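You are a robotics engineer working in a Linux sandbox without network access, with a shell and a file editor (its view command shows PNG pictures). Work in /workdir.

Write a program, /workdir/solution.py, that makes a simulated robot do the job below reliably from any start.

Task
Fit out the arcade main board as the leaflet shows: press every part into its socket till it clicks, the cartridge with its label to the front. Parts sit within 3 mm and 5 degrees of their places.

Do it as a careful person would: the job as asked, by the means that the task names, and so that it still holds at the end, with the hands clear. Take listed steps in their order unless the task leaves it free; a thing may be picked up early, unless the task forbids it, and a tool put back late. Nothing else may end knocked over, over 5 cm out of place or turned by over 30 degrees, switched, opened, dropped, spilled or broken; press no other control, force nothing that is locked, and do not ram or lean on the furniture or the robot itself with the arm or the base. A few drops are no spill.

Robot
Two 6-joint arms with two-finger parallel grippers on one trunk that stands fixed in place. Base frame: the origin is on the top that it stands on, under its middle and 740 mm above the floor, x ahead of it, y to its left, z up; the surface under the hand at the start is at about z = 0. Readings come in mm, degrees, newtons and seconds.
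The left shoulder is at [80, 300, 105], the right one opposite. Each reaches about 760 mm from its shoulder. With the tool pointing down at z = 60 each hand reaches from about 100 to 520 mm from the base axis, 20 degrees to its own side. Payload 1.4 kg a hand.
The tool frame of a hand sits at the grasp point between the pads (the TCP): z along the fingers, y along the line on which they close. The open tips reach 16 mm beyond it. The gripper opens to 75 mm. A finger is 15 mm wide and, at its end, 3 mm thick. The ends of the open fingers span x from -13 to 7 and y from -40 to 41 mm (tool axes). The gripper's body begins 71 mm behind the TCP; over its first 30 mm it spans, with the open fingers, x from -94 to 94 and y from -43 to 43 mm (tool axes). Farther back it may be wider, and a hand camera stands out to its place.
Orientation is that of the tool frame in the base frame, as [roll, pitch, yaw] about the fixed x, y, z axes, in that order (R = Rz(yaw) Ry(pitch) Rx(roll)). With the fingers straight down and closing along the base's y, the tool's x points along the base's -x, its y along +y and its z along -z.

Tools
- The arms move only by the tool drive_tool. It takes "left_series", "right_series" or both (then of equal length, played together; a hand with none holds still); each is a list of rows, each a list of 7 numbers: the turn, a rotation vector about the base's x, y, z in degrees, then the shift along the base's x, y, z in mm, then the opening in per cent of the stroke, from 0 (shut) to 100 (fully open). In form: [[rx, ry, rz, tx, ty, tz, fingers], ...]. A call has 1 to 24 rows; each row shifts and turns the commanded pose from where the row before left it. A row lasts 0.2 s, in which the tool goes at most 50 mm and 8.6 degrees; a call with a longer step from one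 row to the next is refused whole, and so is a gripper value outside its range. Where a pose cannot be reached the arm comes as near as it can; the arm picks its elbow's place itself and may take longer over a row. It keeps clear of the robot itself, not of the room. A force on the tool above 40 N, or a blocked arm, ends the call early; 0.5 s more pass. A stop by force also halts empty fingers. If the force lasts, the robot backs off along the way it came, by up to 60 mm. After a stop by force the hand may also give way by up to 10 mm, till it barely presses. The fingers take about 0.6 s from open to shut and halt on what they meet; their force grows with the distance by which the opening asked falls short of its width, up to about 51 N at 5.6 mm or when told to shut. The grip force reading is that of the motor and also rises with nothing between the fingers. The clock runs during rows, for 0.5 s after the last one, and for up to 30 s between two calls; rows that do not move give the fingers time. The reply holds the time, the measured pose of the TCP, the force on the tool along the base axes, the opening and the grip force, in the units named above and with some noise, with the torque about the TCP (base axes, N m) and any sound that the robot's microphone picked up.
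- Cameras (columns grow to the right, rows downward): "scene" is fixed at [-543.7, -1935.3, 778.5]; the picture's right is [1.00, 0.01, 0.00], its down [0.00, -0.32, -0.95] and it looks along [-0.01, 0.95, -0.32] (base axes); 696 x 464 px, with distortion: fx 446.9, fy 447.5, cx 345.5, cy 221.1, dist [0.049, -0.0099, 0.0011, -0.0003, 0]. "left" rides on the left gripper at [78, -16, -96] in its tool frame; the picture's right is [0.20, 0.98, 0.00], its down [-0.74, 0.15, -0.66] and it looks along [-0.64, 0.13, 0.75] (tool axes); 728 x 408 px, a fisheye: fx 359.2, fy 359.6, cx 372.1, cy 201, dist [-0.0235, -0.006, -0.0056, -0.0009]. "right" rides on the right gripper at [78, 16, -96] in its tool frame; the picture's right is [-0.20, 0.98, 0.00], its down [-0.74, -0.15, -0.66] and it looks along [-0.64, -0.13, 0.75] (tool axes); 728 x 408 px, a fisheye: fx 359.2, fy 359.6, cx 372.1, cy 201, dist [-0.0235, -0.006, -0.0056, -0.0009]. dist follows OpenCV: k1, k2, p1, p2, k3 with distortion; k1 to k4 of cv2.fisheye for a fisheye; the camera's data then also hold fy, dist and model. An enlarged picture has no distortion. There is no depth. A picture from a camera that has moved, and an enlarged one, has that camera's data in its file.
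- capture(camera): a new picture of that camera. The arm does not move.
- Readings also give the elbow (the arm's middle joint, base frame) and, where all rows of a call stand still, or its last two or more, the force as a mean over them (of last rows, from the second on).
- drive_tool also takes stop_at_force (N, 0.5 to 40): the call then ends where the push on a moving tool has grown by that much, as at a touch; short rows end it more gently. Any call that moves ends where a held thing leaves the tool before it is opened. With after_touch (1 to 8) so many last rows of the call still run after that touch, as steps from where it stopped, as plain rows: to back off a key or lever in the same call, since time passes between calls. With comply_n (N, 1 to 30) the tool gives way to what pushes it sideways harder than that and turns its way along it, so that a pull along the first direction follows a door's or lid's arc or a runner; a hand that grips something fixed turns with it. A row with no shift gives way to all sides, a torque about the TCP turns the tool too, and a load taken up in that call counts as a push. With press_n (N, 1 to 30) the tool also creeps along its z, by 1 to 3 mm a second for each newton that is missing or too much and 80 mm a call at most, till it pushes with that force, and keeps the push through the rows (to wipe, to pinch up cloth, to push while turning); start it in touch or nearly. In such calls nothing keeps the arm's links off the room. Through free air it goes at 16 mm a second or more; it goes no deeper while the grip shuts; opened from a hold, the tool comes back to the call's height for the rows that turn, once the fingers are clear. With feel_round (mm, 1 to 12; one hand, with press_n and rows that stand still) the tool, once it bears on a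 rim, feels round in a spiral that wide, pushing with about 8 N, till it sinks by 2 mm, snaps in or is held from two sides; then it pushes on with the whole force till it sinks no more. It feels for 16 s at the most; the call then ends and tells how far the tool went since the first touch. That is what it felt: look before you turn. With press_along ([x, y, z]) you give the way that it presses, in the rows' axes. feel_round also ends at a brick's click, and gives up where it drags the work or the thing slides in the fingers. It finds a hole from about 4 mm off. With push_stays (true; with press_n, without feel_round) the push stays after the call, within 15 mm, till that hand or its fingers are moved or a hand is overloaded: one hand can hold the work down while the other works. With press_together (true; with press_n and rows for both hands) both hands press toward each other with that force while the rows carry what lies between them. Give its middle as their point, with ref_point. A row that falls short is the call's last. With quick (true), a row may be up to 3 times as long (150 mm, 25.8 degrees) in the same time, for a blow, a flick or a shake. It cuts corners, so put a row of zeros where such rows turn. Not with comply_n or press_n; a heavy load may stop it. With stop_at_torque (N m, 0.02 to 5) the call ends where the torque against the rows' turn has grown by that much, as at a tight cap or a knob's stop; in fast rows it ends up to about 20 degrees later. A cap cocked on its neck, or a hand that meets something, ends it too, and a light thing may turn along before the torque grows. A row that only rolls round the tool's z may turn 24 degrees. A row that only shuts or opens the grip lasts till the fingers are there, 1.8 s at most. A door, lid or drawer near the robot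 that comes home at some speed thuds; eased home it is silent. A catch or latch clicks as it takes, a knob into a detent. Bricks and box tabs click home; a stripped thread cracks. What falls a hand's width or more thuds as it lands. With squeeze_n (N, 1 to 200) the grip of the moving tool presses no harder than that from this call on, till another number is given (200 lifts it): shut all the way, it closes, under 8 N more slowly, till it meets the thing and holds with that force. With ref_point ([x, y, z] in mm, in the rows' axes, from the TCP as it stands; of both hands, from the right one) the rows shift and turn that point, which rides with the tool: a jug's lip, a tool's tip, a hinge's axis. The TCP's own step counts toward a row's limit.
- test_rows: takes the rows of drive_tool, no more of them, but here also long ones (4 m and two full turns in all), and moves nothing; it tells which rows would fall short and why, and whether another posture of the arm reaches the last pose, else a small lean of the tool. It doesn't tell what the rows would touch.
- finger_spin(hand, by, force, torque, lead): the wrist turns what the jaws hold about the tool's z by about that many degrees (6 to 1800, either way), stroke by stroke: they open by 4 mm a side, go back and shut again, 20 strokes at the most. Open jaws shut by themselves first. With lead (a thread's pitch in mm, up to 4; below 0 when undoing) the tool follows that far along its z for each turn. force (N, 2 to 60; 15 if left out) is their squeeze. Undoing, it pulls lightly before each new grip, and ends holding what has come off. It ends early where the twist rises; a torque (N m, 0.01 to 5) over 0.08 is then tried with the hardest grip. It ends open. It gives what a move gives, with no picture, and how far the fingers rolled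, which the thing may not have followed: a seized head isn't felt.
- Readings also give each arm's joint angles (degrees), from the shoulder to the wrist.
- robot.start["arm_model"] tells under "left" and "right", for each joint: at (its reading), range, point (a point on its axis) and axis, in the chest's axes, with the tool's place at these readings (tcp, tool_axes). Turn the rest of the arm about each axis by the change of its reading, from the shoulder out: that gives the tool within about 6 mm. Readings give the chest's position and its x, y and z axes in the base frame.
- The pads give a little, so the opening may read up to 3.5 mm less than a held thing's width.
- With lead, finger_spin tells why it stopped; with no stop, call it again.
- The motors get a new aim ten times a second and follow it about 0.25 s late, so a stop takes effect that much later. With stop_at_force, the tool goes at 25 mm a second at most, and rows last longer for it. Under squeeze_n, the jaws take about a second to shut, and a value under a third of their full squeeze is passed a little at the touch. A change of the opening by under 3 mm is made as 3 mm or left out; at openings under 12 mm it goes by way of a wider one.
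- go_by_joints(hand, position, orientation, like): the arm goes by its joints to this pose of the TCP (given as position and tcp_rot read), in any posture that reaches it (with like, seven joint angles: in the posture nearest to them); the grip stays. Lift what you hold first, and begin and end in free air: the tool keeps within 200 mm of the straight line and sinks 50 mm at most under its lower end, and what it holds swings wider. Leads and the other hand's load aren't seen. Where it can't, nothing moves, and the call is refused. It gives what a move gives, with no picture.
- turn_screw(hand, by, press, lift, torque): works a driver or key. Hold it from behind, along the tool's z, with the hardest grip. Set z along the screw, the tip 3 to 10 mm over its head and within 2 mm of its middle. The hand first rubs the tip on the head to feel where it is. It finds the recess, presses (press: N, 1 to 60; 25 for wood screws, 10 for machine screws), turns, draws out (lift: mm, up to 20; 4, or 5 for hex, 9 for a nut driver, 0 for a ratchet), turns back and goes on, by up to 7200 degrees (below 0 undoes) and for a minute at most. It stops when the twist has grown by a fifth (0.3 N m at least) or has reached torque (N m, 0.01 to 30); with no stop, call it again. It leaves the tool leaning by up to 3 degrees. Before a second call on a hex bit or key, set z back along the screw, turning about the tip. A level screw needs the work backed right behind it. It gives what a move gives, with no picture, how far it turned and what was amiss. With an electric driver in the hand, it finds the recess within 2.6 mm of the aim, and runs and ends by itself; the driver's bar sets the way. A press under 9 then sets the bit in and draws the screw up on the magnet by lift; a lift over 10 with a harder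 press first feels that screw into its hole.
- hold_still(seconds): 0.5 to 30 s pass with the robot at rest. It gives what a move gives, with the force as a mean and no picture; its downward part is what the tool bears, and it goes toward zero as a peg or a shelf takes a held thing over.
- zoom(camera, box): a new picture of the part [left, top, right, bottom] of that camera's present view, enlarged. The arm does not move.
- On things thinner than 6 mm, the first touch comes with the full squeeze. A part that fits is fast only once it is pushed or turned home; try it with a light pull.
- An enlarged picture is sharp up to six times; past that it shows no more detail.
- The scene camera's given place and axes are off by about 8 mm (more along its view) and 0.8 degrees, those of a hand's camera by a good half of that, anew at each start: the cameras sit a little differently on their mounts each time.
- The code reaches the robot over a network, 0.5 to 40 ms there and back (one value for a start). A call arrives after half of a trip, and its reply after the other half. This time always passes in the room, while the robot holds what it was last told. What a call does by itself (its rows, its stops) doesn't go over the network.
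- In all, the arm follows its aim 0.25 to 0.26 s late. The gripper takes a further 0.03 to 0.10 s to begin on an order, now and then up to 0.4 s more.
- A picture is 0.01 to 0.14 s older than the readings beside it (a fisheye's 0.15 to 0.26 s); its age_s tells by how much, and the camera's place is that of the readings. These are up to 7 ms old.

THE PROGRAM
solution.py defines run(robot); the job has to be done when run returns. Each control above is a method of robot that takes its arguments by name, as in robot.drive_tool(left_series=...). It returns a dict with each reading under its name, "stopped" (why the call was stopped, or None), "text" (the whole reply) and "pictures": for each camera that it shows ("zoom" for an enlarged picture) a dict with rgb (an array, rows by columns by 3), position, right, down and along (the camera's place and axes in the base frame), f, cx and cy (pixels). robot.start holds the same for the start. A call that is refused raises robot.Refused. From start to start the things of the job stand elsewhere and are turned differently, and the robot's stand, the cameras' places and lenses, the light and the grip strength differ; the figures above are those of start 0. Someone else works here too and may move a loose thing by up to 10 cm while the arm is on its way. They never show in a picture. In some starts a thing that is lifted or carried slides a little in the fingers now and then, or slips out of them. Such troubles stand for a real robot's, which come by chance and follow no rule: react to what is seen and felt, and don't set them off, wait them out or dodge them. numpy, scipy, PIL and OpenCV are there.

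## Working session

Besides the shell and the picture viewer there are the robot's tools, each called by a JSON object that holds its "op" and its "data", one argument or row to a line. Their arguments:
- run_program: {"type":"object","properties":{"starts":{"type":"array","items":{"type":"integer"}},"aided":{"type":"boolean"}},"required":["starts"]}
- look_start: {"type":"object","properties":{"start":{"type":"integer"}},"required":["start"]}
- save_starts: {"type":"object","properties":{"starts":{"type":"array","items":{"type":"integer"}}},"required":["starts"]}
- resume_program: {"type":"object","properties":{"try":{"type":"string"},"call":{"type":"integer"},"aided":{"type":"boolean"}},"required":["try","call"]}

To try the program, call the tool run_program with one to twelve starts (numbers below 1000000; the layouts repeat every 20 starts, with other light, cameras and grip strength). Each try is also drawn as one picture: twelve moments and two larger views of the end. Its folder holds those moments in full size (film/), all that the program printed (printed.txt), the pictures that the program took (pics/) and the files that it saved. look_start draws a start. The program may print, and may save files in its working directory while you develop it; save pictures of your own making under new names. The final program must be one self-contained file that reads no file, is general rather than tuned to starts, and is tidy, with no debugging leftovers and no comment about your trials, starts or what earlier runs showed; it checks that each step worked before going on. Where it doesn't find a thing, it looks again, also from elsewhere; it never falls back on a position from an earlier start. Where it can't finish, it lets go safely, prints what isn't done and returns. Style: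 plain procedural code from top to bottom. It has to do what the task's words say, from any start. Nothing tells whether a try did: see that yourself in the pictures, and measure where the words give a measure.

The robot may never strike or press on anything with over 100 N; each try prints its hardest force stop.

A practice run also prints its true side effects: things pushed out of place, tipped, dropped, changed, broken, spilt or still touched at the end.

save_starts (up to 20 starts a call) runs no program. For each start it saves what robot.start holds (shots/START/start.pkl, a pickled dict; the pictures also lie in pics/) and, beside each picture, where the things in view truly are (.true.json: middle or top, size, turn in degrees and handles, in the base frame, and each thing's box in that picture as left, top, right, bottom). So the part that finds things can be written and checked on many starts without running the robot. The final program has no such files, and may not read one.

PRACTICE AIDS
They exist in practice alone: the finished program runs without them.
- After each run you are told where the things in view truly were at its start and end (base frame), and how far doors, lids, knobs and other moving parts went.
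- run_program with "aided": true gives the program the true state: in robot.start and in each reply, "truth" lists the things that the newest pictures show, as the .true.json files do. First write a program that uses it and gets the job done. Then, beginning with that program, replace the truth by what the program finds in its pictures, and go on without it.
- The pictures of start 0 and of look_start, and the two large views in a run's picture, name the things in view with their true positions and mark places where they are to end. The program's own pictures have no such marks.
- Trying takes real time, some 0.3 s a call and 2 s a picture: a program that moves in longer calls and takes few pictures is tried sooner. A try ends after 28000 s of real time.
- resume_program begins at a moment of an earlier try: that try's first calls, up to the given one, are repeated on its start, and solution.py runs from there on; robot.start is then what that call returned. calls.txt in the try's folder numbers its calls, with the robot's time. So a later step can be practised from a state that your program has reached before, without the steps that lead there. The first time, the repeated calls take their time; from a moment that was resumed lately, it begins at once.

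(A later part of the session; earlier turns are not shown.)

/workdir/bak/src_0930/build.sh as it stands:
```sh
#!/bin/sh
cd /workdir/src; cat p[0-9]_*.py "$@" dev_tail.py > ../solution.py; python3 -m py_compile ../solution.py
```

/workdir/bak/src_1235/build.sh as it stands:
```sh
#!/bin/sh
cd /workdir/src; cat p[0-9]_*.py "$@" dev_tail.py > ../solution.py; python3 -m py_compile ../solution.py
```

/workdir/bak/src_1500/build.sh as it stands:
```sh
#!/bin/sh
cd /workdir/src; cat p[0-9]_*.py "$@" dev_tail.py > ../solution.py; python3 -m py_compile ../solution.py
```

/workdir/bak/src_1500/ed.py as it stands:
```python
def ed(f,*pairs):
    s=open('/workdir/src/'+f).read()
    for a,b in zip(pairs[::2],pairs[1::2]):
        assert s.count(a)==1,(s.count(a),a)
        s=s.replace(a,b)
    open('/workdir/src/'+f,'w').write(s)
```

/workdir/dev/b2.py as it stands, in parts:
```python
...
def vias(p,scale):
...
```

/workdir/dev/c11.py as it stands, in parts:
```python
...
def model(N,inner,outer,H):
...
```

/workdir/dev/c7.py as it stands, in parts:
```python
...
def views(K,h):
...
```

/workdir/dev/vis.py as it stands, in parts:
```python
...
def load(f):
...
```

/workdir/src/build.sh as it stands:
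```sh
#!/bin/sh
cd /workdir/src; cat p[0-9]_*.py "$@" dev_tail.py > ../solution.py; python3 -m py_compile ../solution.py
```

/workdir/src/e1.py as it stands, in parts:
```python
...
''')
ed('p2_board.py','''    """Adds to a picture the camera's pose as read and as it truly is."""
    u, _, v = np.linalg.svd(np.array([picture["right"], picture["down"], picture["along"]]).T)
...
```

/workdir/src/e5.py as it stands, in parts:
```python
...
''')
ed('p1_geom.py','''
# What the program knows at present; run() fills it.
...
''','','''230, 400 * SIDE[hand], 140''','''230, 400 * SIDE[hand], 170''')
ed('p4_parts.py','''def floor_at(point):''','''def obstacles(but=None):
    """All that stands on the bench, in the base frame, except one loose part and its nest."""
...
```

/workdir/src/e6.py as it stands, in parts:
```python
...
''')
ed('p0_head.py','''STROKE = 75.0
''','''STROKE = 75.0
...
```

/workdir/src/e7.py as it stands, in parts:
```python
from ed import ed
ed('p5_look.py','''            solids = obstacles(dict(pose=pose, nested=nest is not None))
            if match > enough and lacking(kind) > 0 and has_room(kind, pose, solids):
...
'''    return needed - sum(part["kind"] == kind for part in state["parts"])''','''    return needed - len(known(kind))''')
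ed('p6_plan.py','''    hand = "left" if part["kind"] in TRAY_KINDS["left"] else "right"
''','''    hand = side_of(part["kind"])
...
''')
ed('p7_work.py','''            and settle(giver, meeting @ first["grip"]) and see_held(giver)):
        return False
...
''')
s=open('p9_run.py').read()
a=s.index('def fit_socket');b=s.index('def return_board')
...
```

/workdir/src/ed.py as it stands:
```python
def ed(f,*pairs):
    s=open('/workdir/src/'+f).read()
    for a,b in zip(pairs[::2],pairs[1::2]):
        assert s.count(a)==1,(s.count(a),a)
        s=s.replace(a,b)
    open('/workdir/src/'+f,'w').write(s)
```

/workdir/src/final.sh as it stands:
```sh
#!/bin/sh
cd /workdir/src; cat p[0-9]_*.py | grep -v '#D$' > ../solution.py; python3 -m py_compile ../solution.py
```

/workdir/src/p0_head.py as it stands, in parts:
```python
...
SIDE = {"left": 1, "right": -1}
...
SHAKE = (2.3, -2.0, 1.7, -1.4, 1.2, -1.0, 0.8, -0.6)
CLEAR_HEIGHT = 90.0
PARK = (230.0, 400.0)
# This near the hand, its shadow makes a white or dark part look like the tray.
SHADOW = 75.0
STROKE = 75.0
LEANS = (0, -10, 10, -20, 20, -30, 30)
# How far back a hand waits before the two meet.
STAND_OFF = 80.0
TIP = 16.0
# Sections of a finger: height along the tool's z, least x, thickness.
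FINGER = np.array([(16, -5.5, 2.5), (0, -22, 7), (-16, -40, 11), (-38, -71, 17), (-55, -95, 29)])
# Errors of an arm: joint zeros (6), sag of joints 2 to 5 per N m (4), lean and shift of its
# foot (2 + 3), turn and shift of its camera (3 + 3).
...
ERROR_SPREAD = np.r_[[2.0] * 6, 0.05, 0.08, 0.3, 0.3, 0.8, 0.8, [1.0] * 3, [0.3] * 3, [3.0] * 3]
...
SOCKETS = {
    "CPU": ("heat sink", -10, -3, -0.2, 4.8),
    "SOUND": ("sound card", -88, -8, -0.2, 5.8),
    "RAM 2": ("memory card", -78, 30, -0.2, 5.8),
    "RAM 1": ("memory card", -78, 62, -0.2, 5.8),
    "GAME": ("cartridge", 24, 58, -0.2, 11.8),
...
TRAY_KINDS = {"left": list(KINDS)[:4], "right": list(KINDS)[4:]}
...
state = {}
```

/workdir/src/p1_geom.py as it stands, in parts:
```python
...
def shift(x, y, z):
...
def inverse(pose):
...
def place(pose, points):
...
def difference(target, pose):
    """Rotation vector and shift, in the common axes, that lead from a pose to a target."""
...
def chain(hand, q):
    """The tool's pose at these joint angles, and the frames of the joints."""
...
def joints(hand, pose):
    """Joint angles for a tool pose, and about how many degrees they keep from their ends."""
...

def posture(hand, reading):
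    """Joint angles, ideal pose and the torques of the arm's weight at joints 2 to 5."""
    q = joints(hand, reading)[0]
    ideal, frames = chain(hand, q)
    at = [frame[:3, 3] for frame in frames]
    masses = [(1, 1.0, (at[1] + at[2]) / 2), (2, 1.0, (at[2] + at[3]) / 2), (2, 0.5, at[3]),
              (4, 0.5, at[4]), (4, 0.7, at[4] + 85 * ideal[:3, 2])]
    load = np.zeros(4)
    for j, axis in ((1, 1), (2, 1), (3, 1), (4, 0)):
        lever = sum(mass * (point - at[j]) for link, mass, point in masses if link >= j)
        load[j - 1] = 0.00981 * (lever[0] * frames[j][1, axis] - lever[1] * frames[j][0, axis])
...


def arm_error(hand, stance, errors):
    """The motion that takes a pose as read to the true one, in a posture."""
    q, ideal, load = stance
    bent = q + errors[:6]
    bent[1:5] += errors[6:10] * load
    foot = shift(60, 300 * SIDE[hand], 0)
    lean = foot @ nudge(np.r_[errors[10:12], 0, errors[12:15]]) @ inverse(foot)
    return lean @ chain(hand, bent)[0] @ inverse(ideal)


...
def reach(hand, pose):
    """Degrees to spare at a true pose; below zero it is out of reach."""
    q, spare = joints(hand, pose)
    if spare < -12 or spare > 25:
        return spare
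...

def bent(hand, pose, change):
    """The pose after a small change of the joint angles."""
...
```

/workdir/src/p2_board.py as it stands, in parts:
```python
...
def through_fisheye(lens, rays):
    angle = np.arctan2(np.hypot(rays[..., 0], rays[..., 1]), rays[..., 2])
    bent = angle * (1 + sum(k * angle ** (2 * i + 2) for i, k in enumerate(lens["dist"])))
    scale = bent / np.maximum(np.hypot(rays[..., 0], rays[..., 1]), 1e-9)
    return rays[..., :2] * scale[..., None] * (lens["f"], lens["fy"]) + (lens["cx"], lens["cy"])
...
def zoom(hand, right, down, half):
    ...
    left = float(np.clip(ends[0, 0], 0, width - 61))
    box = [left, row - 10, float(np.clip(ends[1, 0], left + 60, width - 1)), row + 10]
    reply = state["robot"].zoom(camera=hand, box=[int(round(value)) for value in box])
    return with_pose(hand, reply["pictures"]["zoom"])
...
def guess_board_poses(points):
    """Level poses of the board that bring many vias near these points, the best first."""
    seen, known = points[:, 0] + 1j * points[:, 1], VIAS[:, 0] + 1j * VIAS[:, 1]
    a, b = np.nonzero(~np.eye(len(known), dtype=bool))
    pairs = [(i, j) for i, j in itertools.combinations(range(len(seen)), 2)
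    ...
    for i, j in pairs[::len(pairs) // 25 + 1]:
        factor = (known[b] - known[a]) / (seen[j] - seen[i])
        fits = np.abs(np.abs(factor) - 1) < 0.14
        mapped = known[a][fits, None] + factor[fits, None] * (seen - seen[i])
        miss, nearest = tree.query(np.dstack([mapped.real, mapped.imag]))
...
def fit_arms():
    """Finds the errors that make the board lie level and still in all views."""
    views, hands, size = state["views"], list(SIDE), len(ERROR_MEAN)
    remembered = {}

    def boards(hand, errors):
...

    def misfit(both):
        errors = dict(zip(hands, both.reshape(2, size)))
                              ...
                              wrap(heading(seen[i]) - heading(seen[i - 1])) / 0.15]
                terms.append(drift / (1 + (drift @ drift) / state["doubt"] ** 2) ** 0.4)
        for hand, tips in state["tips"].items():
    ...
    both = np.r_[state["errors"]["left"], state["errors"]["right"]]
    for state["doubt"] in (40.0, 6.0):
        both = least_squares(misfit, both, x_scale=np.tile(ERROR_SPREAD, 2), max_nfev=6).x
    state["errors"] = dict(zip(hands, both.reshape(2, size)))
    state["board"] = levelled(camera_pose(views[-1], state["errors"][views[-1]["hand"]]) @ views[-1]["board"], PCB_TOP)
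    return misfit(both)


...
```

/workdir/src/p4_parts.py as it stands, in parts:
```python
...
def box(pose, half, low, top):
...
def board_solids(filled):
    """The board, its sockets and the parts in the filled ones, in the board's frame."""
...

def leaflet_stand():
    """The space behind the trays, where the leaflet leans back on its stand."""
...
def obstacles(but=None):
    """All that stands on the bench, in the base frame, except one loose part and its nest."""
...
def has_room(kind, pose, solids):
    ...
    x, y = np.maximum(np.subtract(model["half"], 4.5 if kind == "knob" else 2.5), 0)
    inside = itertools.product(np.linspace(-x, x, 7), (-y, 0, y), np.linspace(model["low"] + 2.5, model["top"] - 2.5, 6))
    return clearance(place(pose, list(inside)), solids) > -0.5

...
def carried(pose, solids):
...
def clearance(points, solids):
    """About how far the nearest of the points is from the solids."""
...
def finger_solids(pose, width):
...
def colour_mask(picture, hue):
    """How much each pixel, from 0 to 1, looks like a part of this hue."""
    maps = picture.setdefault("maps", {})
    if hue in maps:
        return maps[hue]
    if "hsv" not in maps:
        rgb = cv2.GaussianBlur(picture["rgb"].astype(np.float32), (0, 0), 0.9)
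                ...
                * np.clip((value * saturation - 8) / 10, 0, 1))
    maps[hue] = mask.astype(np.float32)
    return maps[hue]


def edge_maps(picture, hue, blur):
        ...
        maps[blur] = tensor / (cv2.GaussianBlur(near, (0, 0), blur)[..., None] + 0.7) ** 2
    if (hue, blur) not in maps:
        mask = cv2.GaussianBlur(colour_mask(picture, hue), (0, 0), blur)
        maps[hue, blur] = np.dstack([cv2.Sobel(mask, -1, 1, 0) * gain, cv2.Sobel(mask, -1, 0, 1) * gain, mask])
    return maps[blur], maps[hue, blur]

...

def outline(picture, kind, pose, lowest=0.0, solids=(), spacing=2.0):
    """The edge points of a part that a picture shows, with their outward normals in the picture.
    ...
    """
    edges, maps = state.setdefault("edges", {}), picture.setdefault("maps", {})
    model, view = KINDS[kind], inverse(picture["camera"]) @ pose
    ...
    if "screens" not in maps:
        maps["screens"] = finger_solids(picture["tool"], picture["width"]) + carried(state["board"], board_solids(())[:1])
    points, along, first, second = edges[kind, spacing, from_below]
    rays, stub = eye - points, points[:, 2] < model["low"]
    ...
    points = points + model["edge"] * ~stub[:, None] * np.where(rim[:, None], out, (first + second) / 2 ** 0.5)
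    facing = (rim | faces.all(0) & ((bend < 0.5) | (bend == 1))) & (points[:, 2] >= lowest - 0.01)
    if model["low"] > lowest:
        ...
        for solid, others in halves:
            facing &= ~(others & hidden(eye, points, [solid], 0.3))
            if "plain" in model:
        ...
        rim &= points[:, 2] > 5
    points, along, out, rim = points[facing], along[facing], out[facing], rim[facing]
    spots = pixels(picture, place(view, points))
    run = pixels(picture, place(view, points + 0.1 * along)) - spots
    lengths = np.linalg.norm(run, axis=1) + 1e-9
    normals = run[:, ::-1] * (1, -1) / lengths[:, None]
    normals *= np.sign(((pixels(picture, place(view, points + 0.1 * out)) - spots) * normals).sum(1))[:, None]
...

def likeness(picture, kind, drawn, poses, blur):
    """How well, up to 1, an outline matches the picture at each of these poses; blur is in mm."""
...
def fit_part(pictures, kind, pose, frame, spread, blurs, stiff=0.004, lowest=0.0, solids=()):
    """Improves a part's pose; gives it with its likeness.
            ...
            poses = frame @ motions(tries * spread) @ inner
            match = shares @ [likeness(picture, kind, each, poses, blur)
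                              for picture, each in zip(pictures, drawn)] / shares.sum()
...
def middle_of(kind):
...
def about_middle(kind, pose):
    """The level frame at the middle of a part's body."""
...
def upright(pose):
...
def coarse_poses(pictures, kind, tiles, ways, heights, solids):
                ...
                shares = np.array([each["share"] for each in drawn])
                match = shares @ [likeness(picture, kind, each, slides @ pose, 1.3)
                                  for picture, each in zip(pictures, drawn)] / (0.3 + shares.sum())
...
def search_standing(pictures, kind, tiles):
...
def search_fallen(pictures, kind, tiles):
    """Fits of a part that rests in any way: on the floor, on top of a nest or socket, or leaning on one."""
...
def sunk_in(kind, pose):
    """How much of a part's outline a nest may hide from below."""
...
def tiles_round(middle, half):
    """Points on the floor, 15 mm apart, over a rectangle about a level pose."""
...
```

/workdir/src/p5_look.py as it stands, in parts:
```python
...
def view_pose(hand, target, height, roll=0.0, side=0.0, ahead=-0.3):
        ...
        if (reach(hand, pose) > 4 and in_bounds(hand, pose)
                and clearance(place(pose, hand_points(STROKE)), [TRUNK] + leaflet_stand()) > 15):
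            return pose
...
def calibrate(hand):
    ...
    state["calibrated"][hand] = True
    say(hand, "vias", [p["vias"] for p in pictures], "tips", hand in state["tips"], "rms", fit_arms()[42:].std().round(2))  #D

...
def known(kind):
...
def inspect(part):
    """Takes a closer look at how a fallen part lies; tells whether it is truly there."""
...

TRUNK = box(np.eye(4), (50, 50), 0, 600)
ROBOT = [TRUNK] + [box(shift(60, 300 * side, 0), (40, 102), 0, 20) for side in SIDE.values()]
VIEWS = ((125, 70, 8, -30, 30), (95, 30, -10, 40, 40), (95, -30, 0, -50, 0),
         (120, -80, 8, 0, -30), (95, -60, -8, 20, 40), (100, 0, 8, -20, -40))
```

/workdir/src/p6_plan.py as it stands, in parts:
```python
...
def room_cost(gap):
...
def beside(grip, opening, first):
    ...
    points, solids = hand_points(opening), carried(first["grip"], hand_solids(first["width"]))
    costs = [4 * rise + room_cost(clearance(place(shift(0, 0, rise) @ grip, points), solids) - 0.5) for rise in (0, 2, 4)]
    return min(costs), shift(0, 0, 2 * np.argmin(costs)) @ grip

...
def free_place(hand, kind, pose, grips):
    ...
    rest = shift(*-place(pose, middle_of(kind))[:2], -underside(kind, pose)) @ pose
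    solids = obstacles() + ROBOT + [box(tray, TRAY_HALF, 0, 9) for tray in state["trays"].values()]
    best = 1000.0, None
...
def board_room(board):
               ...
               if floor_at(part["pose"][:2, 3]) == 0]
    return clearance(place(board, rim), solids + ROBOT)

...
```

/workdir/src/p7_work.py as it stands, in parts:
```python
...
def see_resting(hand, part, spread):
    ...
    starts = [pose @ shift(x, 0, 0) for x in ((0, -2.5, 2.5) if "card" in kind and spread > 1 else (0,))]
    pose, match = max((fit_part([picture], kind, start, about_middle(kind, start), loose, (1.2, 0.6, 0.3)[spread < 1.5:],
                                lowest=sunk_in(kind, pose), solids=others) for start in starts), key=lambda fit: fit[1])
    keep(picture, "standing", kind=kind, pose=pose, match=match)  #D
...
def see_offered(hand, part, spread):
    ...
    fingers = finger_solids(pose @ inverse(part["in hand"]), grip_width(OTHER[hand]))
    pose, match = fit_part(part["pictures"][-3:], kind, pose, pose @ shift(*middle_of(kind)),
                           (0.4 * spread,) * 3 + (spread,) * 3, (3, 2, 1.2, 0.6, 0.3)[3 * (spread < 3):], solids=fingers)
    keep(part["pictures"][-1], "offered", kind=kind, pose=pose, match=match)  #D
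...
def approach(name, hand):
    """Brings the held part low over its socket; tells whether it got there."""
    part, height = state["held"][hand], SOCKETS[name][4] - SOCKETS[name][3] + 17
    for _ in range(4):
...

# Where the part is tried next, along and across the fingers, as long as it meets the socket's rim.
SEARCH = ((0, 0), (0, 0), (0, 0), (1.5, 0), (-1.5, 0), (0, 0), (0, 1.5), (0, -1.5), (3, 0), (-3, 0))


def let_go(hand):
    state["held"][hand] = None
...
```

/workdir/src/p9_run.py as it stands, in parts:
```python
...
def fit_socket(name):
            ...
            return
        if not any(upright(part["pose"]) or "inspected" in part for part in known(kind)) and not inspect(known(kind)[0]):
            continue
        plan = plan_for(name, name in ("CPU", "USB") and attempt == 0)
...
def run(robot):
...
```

```bash
cd /workdir/src; PYTHONPATH=. python3 - <<'E'
from ed import ed
ed('p1_geom.py',
 'def posture(hand, reading):','def posture(hand, read):',
 'q = joints(hand, reading)[0]\n    ideal','q = joints(hand, read)[0]\n    ideal',
 '    bent = q + errors[:6]\n    bent[1:5] += errors[6:10] * load','    angles = q + errors[:6]\n    angles[1:5] += errors[6:10] * load',
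 'chain(hand, bent)[0] @ inverse(ideal)','chain(hand, angles)[0] @ inverse(ideal)',
 '    q, spare = joints(hand, pose)\n    if spare < -12','    spare = joints(hand, pose)[1]\n    if spare < -12')
ed('p2_board.py',
 '    bent = angle * (1','    radius = angle * (1',
 'scale = bent / np','scale = radius / np',
 '    box = [left, row - 10','    window = [left, row - 10',
 'for value in box])','for value in window])',
 'seen, known = points[:, 0]','seen, vias = points[:, 0]',
 'np.eye(len(known), dtype=bool)','np.eye(len(vias), dtype=bool)',
 '(known[b] - known[a])','(vias[b] - vias[a])',
 'mapped = known[a]','mapped = vias[a]',
 '''    """Finds the errors that make the board lie level and still in all views."""''','''    """Finds the errors that make the board lie level and still in all views.

    A jump of the board between two views counts for little, since someone may have moved it.
    """''',
 'def misfit(both):','def misfit(both, doubt):',
 'state["doubt"] ** 2','doubt ** 2',
 '''    for state["doubt"] in (40.0, 6.0):
        both = least_squares(misfit, both, x_scale=np.tile(ERROR_SPREAD, 2), max_nfev=6).x''','''    for doubt in (40.0, 6.0):
        both = least_squares(misfit, both, x_scale=np.tile(ERROR_SPREAD, 2), max_nfev=6, args=(doubt,)).x''',
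 '    return misfit(both)\n','    return misfit(both, 6.0)  #D\n')
s=open('p4_parts.py').read()
a=s.index('def outline(');b=s.index('def likeness(')
o=s[a:b].replace('    facing = (rim','    front = (rim').replace('facing &=','front &=').replace('[facing]','[front]').replace('    run = pixels','    ahead = pixels').replace('norm(run,','norm(ahead,').replace('normals = run[','normals = ahead[')
o=o.replace('''        maps["screens"] = finger_solids(picture["tool"], picture["width"]) + carried(state["board"], board_solids(())[:1])
''','''        plate = carried(state["board"], board_solids(())[:1])
        maps["screens"] = finger_solids(picture["tool"], picture["width"]) + plate
''').replace('''        halves = (box(np.eye(4), model["half"], model["low"], model["top"]), stub), \\
                 (box(np.eye(4), model["foot"], model["sole"], model["low"]), ~stub)
''','''        halves = [(box(np.eye(4), model["half"], model["low"], model["top"]), stub),
                  (box(np.eye(4), model["foot"], model["sole"], model["low"]), ~stub)]
''').replace('edges, maps = state.setdefault("edges", {}), picture','edges, maps = state.setdefault("edges", {}), picture')
open('p4_parts.py','w').write(s[:a]+o+s[b:])
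ed('p4_parts.py',
 '''    inside = itertools.product(np.linspace(-x, x, 7), (-y, 0, y), np.linspace(model["low"] + 2.5, model["top"] - 2.5, 6))
    return clearance(place(pose, list(inside)), solids) > -0.5''','''    zs = np.linspace(model["low"] + 2.5, model["top"] - 2.5, 6)
    return clearance(place(pose, list(itertools.product(np.linspace(-x, x, 7), (-y, 0, y), zs))), solids) > -0.5''',
 'def likeness(picture, kind, drawn, poses, blur)','def likeness(picture, drawn, poses, blur)',
 'likeness(picture, kind, each, poses, blur)','likeness(picture, each, poses, blur)',
 'likeness(picture, kind, each, slides','likeness(picture, each, slides',
 '''def leaflet_stand():''','''def trunk():
    return [box(np.eye(4), (50, 50), 0, 600)]


def robot_solids():
    """The trunk and the feet of the arms."""
    return trunk() + [box(shift(60, 300 * side, 0), (40, 102), 0, 20) for side in SIDE.values()]


def leaflet_stand():''')
s=open('p5_look.py').read()
s=s[:s.index('\n\nTRUNK = box')].replace('[TRUNK] +','trunk() +')
open('p5_look.py','w').write(s)
ed('p6_plan.py','obstacles() + ROBOT +','obstacles() + robot_solids() +','solids + ROBOT)','solids + robot_solids())',
 '''    costs = [4 * rise + room_cost(clearance(place(shift(0, 0, rise) @ grip, points), solids) - 0.5) for rise in (0, 2, 4)]''',
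 '''    costs = [4 * rise + room_cost(clearance(place(shift(0, 0, rise) @ grip, points), solids) - 0.5)
             for rise in (0, 2, 4)]''')
ed('p7_work.py','''# Where the part is tried next, along and across the fingers, as long as it meets the socket's rim.
SEARCH = ((0, 0), (0, 0), (0, 0), (1.5, 0), (-1.5, 0), (0, 0), (0, 1.5), (0, -1.5), (3, 0), (-3, 0))


''','',
 '''    part, height = state["held"][hand], SOCKETS[name][4] - SOCKETS[name][3] + 17''','''    height = SOCKETS[name][4] - SOCKETS[name][3] + 17''',
 '''    pose, match = max((fit_part([picture], kind, start, about_middle(kind, start), loose, (1.2, 0.6, 0.3)[spread < 1.5:],
                                lowest=sunk_in(kind, pose), solids=others) for start in starts), key=lambda fit: fit[1])''',
 '''    blurs = (0.6, 0.3) if spread < 1.5 else (1.2, 0.6, 0.3)
    pose, match = max((fit_part([picture], kind, start, about_middle(kind, start), loose, blurs,
                                lowest=sunk_in(kind, pose), solids=others) for start in starts), key=lambda fit: fit[1])''',
 '''    pose, match = fit_part(part["pictures"][-3:], kind, pose, pose @ shift(*middle_of(kind)),
                           (0.4 * spread,) * 3 + (spread,) * 3, (3, 2, 1.2, 0.6, 0.3)[3 * (spread < 3):], solids=fingers)''',
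 '''    blurs = (0.6, 0.3) if spread < 3 else (3, 2, 1.2, 0.6, 0.3)
    pose, match = fit_part(part["pictures"][-3:], kind, pose, pose @ shift(*middle_of(kind)),
                           (0.4 * spread,) * 3 + (spread,) * 3, blurs, solids=fingers)''')
ed('p9_run.py','''        if not any(upright(part["pose"]) or "inspected" in part for part in known(kind)) and not inspect(known(kind)[0]):
            continue''','''        ready = any(upright(part["pose"]) or "inspected" in part for part in known(kind))
        if not ready and not inspect(known(kind)[0]):
            continue''')
ed('p0_head.py','''CLEAR_HEIGHT = 90.0
PARK = (230.0, 400.0)
''','''# Above this height the fingers pass over everything on the bench.
CLEAR_HEIGHT = 90.0
# Where an idle hand waits: ahead, and out to its own side.
PARK = (230.0, 400.0)
''','''STROKE = 75.0
LEANS = (0, -10, 10, -20, 20, -30, 30)
''','''STROKE = 75.0
LEANS = (0, -10, 10, -20, 20, -30, 30)
# The views of the board that tell an arm's errors: height, roll, sideways lean, aim off its middle (2).
VIEWS = ((125, 70, 8, -30, 30), (95, 30, -10, 40, 40), (95, -30, 0, -50, 0),
         (120, -80, 8, 0, -30), (95, -60, -8, 20, 40), (100, 0, 8, -20, -40))
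# Where a part is aimed next, along and across the fingers, as long as it meets the socket's rim.
SEARCH = ((0, 0), (0, 0), (0, 0), (1.5, 0), (-1.5, 0), (0, 0), (0, 1.5), (0, -1.5), (3, 0), (-3, 0))
''','TIP = 16.0\n','# How far the fingertips reach beyond the TCP.\nTIP = 16.0\n')
E
./final.sh; awk 'length>120{print FILENAME": "FNR": "length}' ../solution.py; python3 ../dev/lint.py; ./build.sh; grep -n 'likeness(\|ROBOT\|TRUNK' ../dev/*.py t_*.py | head; tail -c 300 p5_look.py | cat -A | tail -4
```

```text
unused top ['run']
{'reply': 3, 'errors': 8, 'opening': 4, 'command': 7, 'robot': 4, 'clicked': 5, 'slack': 7, 'held': 20, 'mount': 4, 'calibrated': 5, 'board': 34, 'spell': 3, 'views': 2, 'tips': 3, 'trays': 13, 'filled': 10, 'parts': 12, 'edges': 1, 'busy': 6, 'phantoms': 3, 'lost': 4, 'tried': 6, 'grasps': 3, 'slid': 4}
../dev/m3.py:27:            t+=S.likeness(p,kind,S.outline(p,kind,pose,6*('card' in kind)+12*(kind=='cartridge')*0,sol,1.5),pose[None],blur)[0]
../dev/oldsol.py:1007:def likeness(picture, kind, drawn, poses, blur):
../dev/oldsol.py:1050:            match = shares @ [likeness(picture, kind, each, poses, blur)
../dev/oldsol.py:1106:                match = shares @ [likeness(picture, kind, each, slides @ pose, 1.3)
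../dev/oldsol.py:1190:        if reach(hand, pose) > 4 and clearance(place(pose, hand_points(STROKE)), [TRUNK]) > 15:
../dev/oldsol.py:1413:TRUNK = box(np.eye(4), (50, 50), 0, 600)
../dev/oldsol.py:1414:ROBOT = [TRUNK] + [box(shift(60, 300 * side, 0), (40, 102), 0, 20) for side in SIDE.values()]
../dev/oldsol.py:1603:    solids = obstacles() + ROBOT + [box(tray, TRAY_HALF, 0, 9) for tray in state["trays"].values()]
../dev/oldsol.py:1627:    return clearance(place(board, rim), solids + ROBOT)
../dev/q2.py:17:                out.append('%d:%.2f/%.2f'%(sel.sum(),*[S.likeness(v,'heat sink',dd,p[None],b)[0] if sel.sum()>3 else 0 for b in (.6,.3)]))
        state["parts"][-1]["inspected"] = True$
        return True$
    state["phantoms"].append(part_solid(kind, part["pose"]))$
    return False$
```

```bash
cd /workdir/src; PYTHONPATH=. python3 - <<'E'
from ed import ed
ed('p5_look.py',', "rms", fit_arms()[42:].std().round(2))',')')
ed('p2_board.py','    return misfit(both, 6.0)  #D\n','')
E
./build.sh; cd ../dev; cat > cv1.py <<'E'
from data import *
import pickle,time
for run in ['031_start77','031_start84','034_start0','034_start6','034_start12']:
    L=pickle.load(open('/workdir/runs/%s/log.pkl'%run,'rb'))
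    S.state.clear();S.state.update(pickle.loads(L['states']['CPU'][1]))
    ref=dict(S.state['errors']);tips=S.state['tips']
    S.state['errors']=dict(ref,right=S.ERROR_MEAN);S.state['tips']={k:v for k,v in tips.items() if k=='left'}
    out=[]
    for it in range(3):
        S.fit_arms();S.state['tips']=tips
        v=S.state['views'][-1]
        out.append(np.abs(S.difference(S.arm_error('right',v['stance'],S.state['errors']['right'])@v['read'],S.arm_error('right',v['stance'],ref['right'])@v['read'])).max().round(3))
    print(run,out)
E
python3 cv1.py
```

```text
031_start77 [np.float64(1.479), np.float64(0.002), np.float64(0.001)]
031_start84 [np.float64(1.822), np.float64(0.0), np.float64(0.0)]
034_start0 [np.float64(1.667), np.float64(0.0), np.float64(0.0)]
034_start6 [np.float64(2.034), np.float64(0.0), np.float64(0.0)]
034_start12 [np.float64(1.265), np.float64(0.001), np.float64(0.001)]
```

{"op": "run_program", "data": {
  "starts": [73,74,75,76,78,88,90,104]
}}

```text
start 73: the simulator could not run this start; take another

start 74: the program ran to its end; ended at 1159 s after 504 calls; force stops 0; side effects: none; picture: runs/035_start74/film.png
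truly, at the start (base frame, mm): arcade main board middle [352.0, -16.0, 16.0], turned -78.0 degrees; volume knob middle [420.0, -343.0, 14.0], turned -90.0 degrees; large heat sink middle [325.0, 193.0, 17.0], turned -90.0 degrees; memory card middle [436.0, 271.0, 21.0], turned -90.0 degrees; memory card middle [380.0, 271.0, 21.0], turned -90.0 degrees; sound card middle [320.0, 277.0, 23.0], turned -90.0 degrees; blue relay middle [310.0, -247.0, 20.0], turned -90.0 degrees; blue relay middle [310.0, -295.0, 20.0], turned -90.0 degrees; blue relay middle [310.0, -343.0, 20.0], turned -90.0 degrees; red fuse middle [386.0, -354.0, 16.0], turned 103.0 degrees; orange fuse middle [358.0, -247.0, 16.0], turned -90.0 degrees; terminal plug middle [398.0, -245.0, 17.0], turned -17.0 degrees; terminal plug middle [404.0, -313.0, 17.0], turned 1.0 degrees; wireless dongle middle [358.0, -343.0, 23.0], turned -90.0 degrees; game cartridge middle [415.0, 190.0, 36.0], turned -90.0 degrees; component tray middle [370.0, -295.0, 7.0], turned -90.0 degrees
truly, at the end (base frame, mm): arcade main board middle [352.0, -15.0, 16.0], turned -78.0 degrees; volume knob middle [312.0, -116.0, 32.0], turned -78.0 degrees; large heat sink middle [347.0, -6.0, 28.0], turned -78.0 degrees; memory card middle [396.0, 74.0, 32.0], turned -78.0 degrees; memory card middle [365.0, 67.0, 32.0], turned -78.0 degrees; sound card middle [325.0, 69.0, 34.0], turned -78.0 degrees; blue relay middle [278.0, 69.0, 31.0], turned -78.0 degrees; blue relay middle [286.0, 34.0, 30.0], turned -78.0 degrees; blue relay middle [294.0, -1.0, 31.0], turned -78.0 degrees; red fuse middle [300.0, -39.0, 26.0], turned 102.0 degrees; orange fuse middle [307.0, -72.0, 26.0], turned -78.0 degrees; terminal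 plug middle [427.0, -98.0, 27.0], turned -78.0 degrees; terminal plug middle [386.0, -106.0, 27.0], turned -78.0 degrees; wireless dongle middle [347.0, -115.0, 33.0], turned -78.0 degrees; game cartridge middle [413.0, -26.0, 47.0], turned -78.0 degrees; yellow t-shirt middle [349.0, 467.0, 32.0], its own corners (two of the hem, then the upper outer ends) [[345.0, 546.0, 1.0], [353.0, 474.0, 1.0], [251.0, 418.0, 1.0], [426.0, 522.0, 1.0]], the middle of its top edge [327.0, 383.0, 5.0], 20% lying open
All parts have clicked home.
pecks  | slips 1 stops 0 calls 504 pics 178

start 75: the simulator could not run this start; take another

start 76: the simulator could not run this start; take another

start 78: the program ran to its end; ended at 1195 s after 532 calls; force stops 0; side effects: none; picture: runs/035_start78/film.png
truly, at the start (base frame, mm): arcade main board middle [378.0, -51.0, 16.0], turned -99.0 degrees; volume knob middle [395.0, -346.0, 14.0], turned -99.0 degrees; large heat sink middle [322.0, 202.0, 17.0], turned -97.0 degrees; memory card middle [442.0, 265.0, 21.0], turned -97.0 degrees; memory card middle [387.0, 272.0, 21.0], turned -97.0 degrees; sound card middle [328.0, 286.0, 23.0], turned -97.0 degrees; blue relay middle [310.0, -247.0, 20.0], turned -90.0 degrees; blue relay middle [310.0, -295.0, 20.0], turned -90.0 degrees; blue relay middle [310.0, -343.0, 20.0], turned -90.0 degrees; red fuse middle [358.0, -295.0, 16.0], turned -90.0 degrees; orange fuse middle [358.0, -247.0, 16.0], turned -90.0 degrees; terminal plug middle [420.0, -247.0, 17.0], turned -90.0 degrees; terminal plug middle [420.0, -295.0, 17.0], turned -90.0 degrees; wireless dongle middle [358.0, -343.0, 23.0], turned -90.0 degrees; game cartridge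 middle [411.0, 188.0, 36.0], turned -97.0 degrees; component tray middle [370.0, -295.0, 7.0], turned -90.0 degrees
truly, at the end (base frame, mm): arcade main board middle [380.0, -58.0, 16.0], turned -100.0 degrees; volume knob middle [306.0, -137.0, 32.0], turned -18.0 degrees; large heat sink middle [379.0, -48.0, 28.0], turned -100.0 degrees; memory card middle [454.0, 8.0, 32.0], turned -100.0 degrees; memory card middle [423.0, 13.0, 32.0], turned -100.0 degrees; sound card middle [387.0, 30.0, 34.0], turned -100.0 degrees; blue relay middle [344.0, 47.0, 31.0], turned -100.0 degrees; blue relay middle [331.0, -24.0, 30.0], turned -100.0 degrees; blue relay middle [337.0, 12.0, 31.0], turned -100.0 degrees; red fuse middle [323.0, -61.0, 26.0], turned -100.0 degrees; orange fuse middle [317.0, -94.0, 26.0], turned -100.0 degrees; terminal plug middle [378.0, -155.0, 27.0], turned -100.0 degrees; terminal plug middle [419.0, -162.0, 27.0], turned -100.0 degrees; wireless dongle middle [338.0, -149.0, 33.0], turned -100.0 degrees; game cartridge middle [433.0, -92.0, 47.0], turned -100.0 degrees; yellow t-shirt middle [349.0, 467.0, 32.0], its own corners (two of the hem, then the upper outer ends) [[345.0, 546.0, 1.0], [353.0, 474.0, 1.0], [251.0, 418.0, 1.0], [426.0, 522.0, 1.0]], the middle of its top edge [327.0, 383.0, 5.0], 20% lying open
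All parts have clicked home.
pecks  | slips 2 stops 0 calls 532 pics 175

start 88: the simulator could not run this start; take another

start 90: the simulator could not run this start; take another

start 104: the simulator could not run this start; take another
```

```bash
cd /workdir/runs; ls -d 035*; ls 035_start74 | head -20; grep -l "t-shirt" */*.txt */*.json 2>/dev/null | head; df -h /workdir | tail -1; du -sh /workdir/runs; free -m | head -2
```

```text
035_start104
035_start73
035_start74
035_start75
035_start76
035_start78
035_start88
035_start90
calls.txt
debug.txt
film
film.png
log.pkl
pics
printed.txt
solution.py
/dev/vda        252G  9.9G   72G  13% /
8.3G	/workdir/runs
               total        used        free      shared  buff/cache   available
Mem:            3984         362        3491          13         367        3621
```

View /workdir/runs/035_start74/film.png

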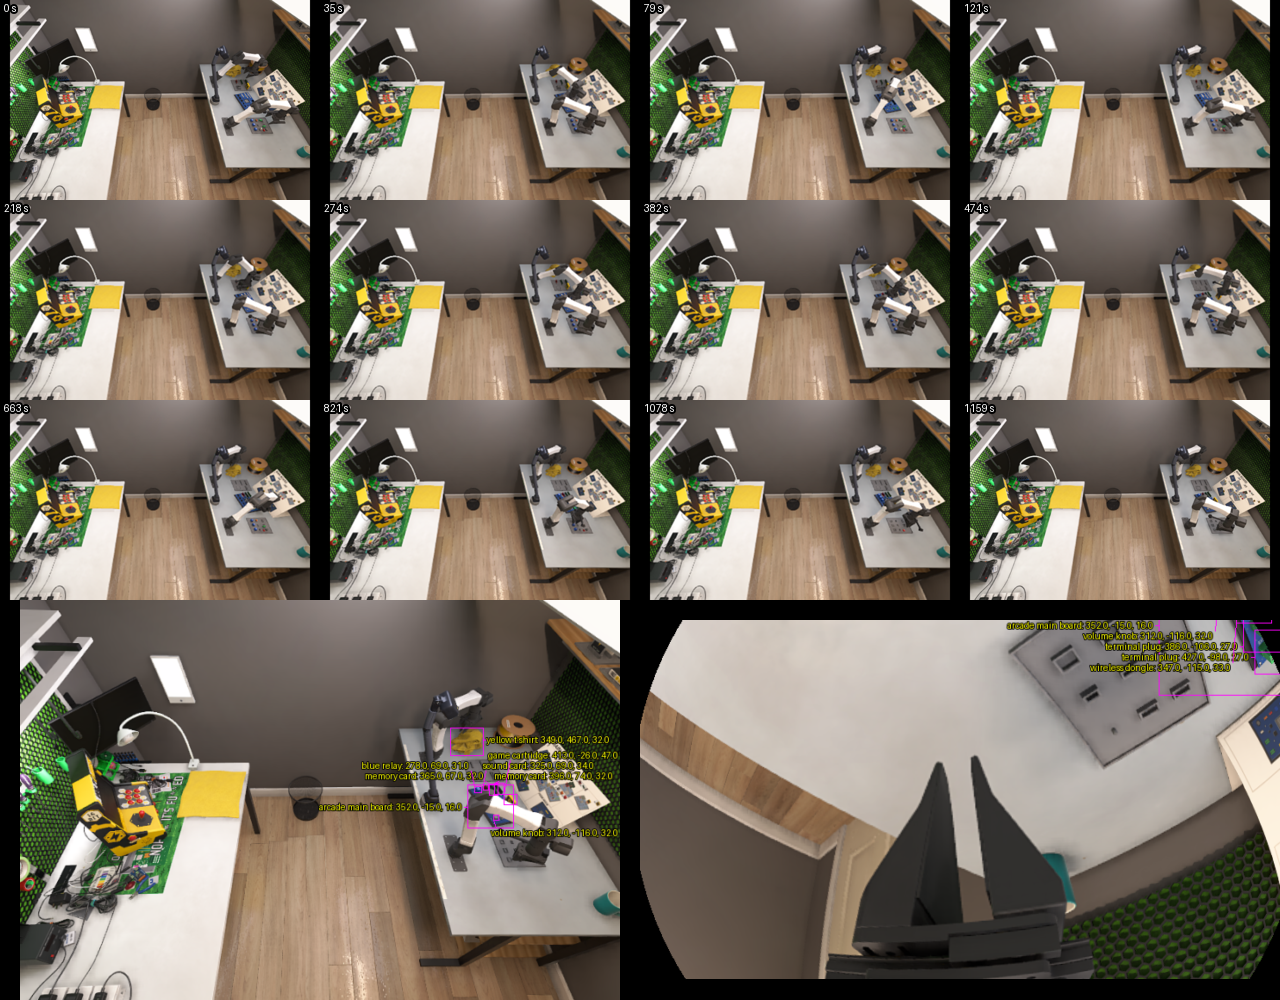

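```bash
cd /workdir/runs; for d in 035_start{73,75,76,88,90,104}; do echo "== $d: $(ls $d | tr '\n' ' ') pics $(ls $d/pics 2>/dev/null | wc -l)"; tail -n 2 $d/printed.txt 2>/dev/null | cut -c1-200; tail -n 2 $d/calls.txt 2>/dev/null | cut -c1-200; done; ls -la --time-style=full-iso -d 035*; ls -la --time-style=full-iso 034_start6/film.png
```

```text
== 035_start73: pics printed.txt solution.py  pics 48
== 035_start75: pics printed.txt solution.py  pics 48
== 035_start76: pics printed.txt solution.py  pics 48
== 035_start88: pics printed.txt solution.py  pics 48
== 035_start90: pics printed.txt solution.py  pics 48
== 035_start104: pics printed.txt solution.py  pics 48
drwxr-xr-x 4 agent agent 4096 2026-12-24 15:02:56.111844531 +0000 035_start104
drwxr-xr-x 4 agent agent 4096 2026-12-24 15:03:40.371842544 +0000 035_start73
drwxr-xr-x 4 agent agent 4096 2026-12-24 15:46:01.927728405 +0000 035_start74
drwxr-xr-x 4 agent agent 4096 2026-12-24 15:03:30.575842984 +0000 035_start75
drwxr-xr-x 4 agent agent 4096 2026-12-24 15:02:54.623844598 +0000 035_start76
drwxr-xr-x 4 agent agent 4096 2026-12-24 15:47:50.107723547 +0000 035_start78
drwxr-xr-x 4 agent agent 4096 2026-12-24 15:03:28.643843070 +0000 035_start88
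drwxr-xr-x 4 agent agent 4096 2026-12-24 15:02:58.055844444 +0000 035_start90
-rw-r--r-- 1 agent agent 1450186 1970-01-01 00:00:00.000000000 +0000 034_start6/film.png
```

```bash
cd /workdir/runs; ls 035_start73/pics | tr '\n' ' '; echo; ls 035_start104/pics | tail -6 | tr '\n' ' '; echo; ls 035_start74/pics | sed -n 40,56p | tr '\n' ' '; echo; ls -la --time-style=full-iso 035_start73/pics | tail -4; sed -n 25,60p 035_start74/calls.txt | cut -c1-140; wc -c 035_start73/printed.txt
```

```text
000_left.json 000_left.png 000_right.json 000_right.png 000_scene.json 000_scene.png 004_left.json 004_left.png 007_zoom.json 007_zoom.png 010_zoom.json 010_zoom.png 012_zoom.json 012_zoom.png 016_zoom.json 016_zoom.png 019_zoom.json 019_zoom.png 021_zoom.json 021_zoom.png 024_zoom.json 024_zoom.png 030_right.json 030_right.png 032_zoom.json 032_zoom.png 035_zoom.json 035_zoom.png 038_zoom.json 038_zoom.png 041_zoom.json 041_zoom.png 043_zoom.json 043_zoom.png 046_zoom.json 046_zoom.png 048_zoom.json 048_zoom.png 051_zoom.json 051_zoom.png 053_zoom.json 053_zoom.png 056_zoom.json 056_zoom.png 058_zoom.json 058_zoom.png 062_zoom.json 062_zoom.png 
058_zoom.json 058_zoom.png 060_zoom.json 060_zoom.png 064_zoom.json 064_zoom.png 
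051_zoom.png 053_zoom.json 053_zoom.png 056_zoom.json 056_zoom.png 058_zoom.json 058_zoom.png 062_zoom.json 062_zoom.png 066_zoom.json 066_zoom.png 069_zoom.json 069_zoom.png 071_zoom.json 071_zoom.png 074_zoom.json 074_zoom.png 
-rw-r--r-- 1 agent agent    195 1970-01-01 00:00:00.000000000 +0000 058_zoom.json
-rw-r--r-- 1 agent agent 888611 1970-01-01 00:00:00.000000000 +0000 058_zoom.png
-rw-r--r-- 1 agent agent    201 1970-01-01 00:00:00.000000000 +0000 062_zoom.json
-rw-r--r-- 1 agent agent 835011 1970-01-01 00:00:00.000000000 +0000 062_zoom.png
25 69.0 s drive_tool
26 69.0 s zoom
27 74.0 s drive_tool
28 74.0 s zoom
29 79.0 s drive_tool
30 79.0 s zoom
31 83.8 s drive_tool
32 83.8 s zoom
33 87.7 s drive_tool
34 87.8 s zoom
35 92.5 s drive_tool
36 92.5 s zoom
37 99.4 s drive_tool
38 100.2 s drive_tool
39 100.2 s zoom
40 104.0 s drive_tool
41 104.0 s zoom
42 109.9 s drive_tool
43 110.0 s zoom
44 115.2 s drive_tool
45 115.2 s zoom
46 120.6 s drive_tool
47 123.1 s drive_tool
48 123.1 s zoom
49 144.6 s drive_tool
50 148.6 s drive_tool
51 148.6 s zoom
52 152.4 s drive_tool
53 152.4 s zoom
54 155.7 s drive_tool
55 156.0 s zoom
56 161.7 s drive_tool
57 162.1 s zoom
58 167.9 s drive_tool
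59 170.7 s drive_tool
60 171.1 s zoom
0 035_start73/printed.txt
```

```bash
cd /workdir/dev; cat > mem.py <<'E'
from data import *
import resource,time,tracemalloc
L=pickle.load(open('/workdir/runs/035_start74/log.pkl','rb'))
S.state.update(pickle.loads(L['states']['CPU'][1]))
fs=[f for f in sorted(glob.glob('/workdir/runs/035_start74/pics/*.png'),key=lambda f:int(f.split('/')[-1].split('_')[0])) if not f.split('/')[-1].startswith('000_')]
V=[dict(k,rgb=cv2.imread(fs[k['n']-1])[:,:,::-1].copy()) for k in L['kept'] if k['tag']=='tray'][:3]
rss=lambda:resource.getrusage(resource.RUSAGE_SELF).ru_maxrss//1024
print('before',rss());tiles=S.tiles_round(S.state['trays']['right'],(75,90));t=time.time()
for kind in S.TRAY_KINDS['right']:
    S.search_standing(V,kind,tiles);print(kind,rss(),'%.1fs'%(time.time()-t))
S.search_fallen(V,'plug',tiles);print('fallen',rss(),'%.1fs'%(time.time()-t))
E
python3 mem.py; cd ../runs; ls -la --time-style=full-iso 035_start73 035_start74 | cut -c24-; sed -n 60,70p 035_start74/calls.txt
```

```text
before 108
dongle 344 5.1s
plug 405 6.8s
relay 490 9.3s
knob 587 10.8s
orange fuse 648 11.5s
red fuse 708 12.3s
fallen 775 27.9s


nt   4096 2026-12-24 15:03:40.371842544 +0000 .
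nt   4096 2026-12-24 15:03:39.995842561 +0000 ..
nt   4096 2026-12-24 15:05:53.619836560 +0000 .link
nt   4096 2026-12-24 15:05:53.604946771 +0000 pics
nt      0 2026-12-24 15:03:40.346682017 +0000 printed.txt
nt 113435 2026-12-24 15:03:40.006648907 +0000 solution.py



nt    4096 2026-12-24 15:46:01.927728405 +0000 .
nt    4096 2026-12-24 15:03:39.995842561 +0000 ..
nt   10455 1970-01-01 00:00:00.000000000 +0000 calls.txt
nt   17523 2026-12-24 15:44:59.012645923 +0000 debug.txt
nt    4096 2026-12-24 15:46:01.795728411 +0000 film
nt 1574567 1970-01-01 00:00:00.000000000 +0000 film.png
nt 2301344 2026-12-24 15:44:59.055731229 +0000 log.pkl
nt   16384 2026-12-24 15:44:09.887733437 +0000 pics
nt      73 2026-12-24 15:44:59.007731231 +0000 printed.txt
nt  113435 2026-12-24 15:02:57.588575877 +0000 solution.py
60 171.1 s zoom
61 206.6 s drive_tool
62 208.1 s drive_tool
63 208.3 s zoom
64 212.7 s drive_tool
65 212.9 s zoom
66 217.4 s drive_tool
67 217.6 s zoom
68 221.2 s drive_tool
69 224.9 s drive_tool
70 225.1 s zoom
```

```bash
cd /workdir/src; PYTHONPATH=. python3 - <<'E'
from ed import ed
ed('p4_parts.py',
'''    maps = picture.setdefault("maps", {})
    if hue in maps:
        return maps[hue]
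    if "hsv" not in maps:''','''    maps = picture.setdefault("maps", {})
    if maps.get("hue") == hue:
        return maps["mask"]
    if "hsv" not in maps:''',
'''    maps[hue] = mask.astype(np.float32)
    return maps[hue]
''','''    # Only one hue's maps are kept at a time, to spare memory.
    maps.update(hue=hue, mask=mask.astype(np.float32), slopes={})
    return maps["mask"]
''',
'''    maps = picture.setdefault("maps", {})
    blur = 1.4 **''','''    mask, maps = colour_mask(picture, hue), picture["maps"]
    blur = 1.4 **''',
'''    if (hue, blur) not in maps:
        mask = cv2.GaussianBlur(colour_mask(picture, hue), (0, 0), blur)
        maps[hue, blur] = np.dstack([cv2.Sobel(mask, -1, 1, 0) * gain, cv2.Sobel(mask, -1, 0, 1) * gain, mask])
    return maps[blur], maps[hue, blur]''','''    if blur not in maps["slopes"]:
        mask = cv2.GaussianBlur(mask, (0, 0), blur)
        maps["slopes"][blur] = np.dstack([cv2.Sobel(mask, -1, 1, 0) * gain, cv2.Sobel(mask, -1, 0, 1) * gain, mask])
    return maps[blur], maps["slopes"][blur]''')
E
./build.sh; cd ../dev; python3 mem.py; python3 q3.py 034_start0:RAM_1:84:30;  grep -n "tag': 'look\|\] look" ../runs/034_start14/debug.txt | head -8
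```

```text
before 108
dongle 343 5.9s
plug 343 7.8s
relay 343 10.4s
knob 343 11.8s
orange fuse 343 12.4s
red fuse 343 13.1s
fallen 386 28.7s

034_start0:RAM_1:84:30 23s fits memory card [] fits memory card [0.64, 0.64, 0.64, 0.63, 0.57, 0.47] found memory card [310.2 55.8 1.8] heading 88 tilt 85
75:      [10] look
76:      [11] look
77:      [12] look
93:      [13] look
94:      [14] look
95:      [15] look
116:      [19] look
117:      [20] look
```

```bash
cd /workdir/src; rm -rf ../runs/035_start{73,75,76,88,90,104}/pics; ./build.sh t_drop.py
```

```text
(no output)
```

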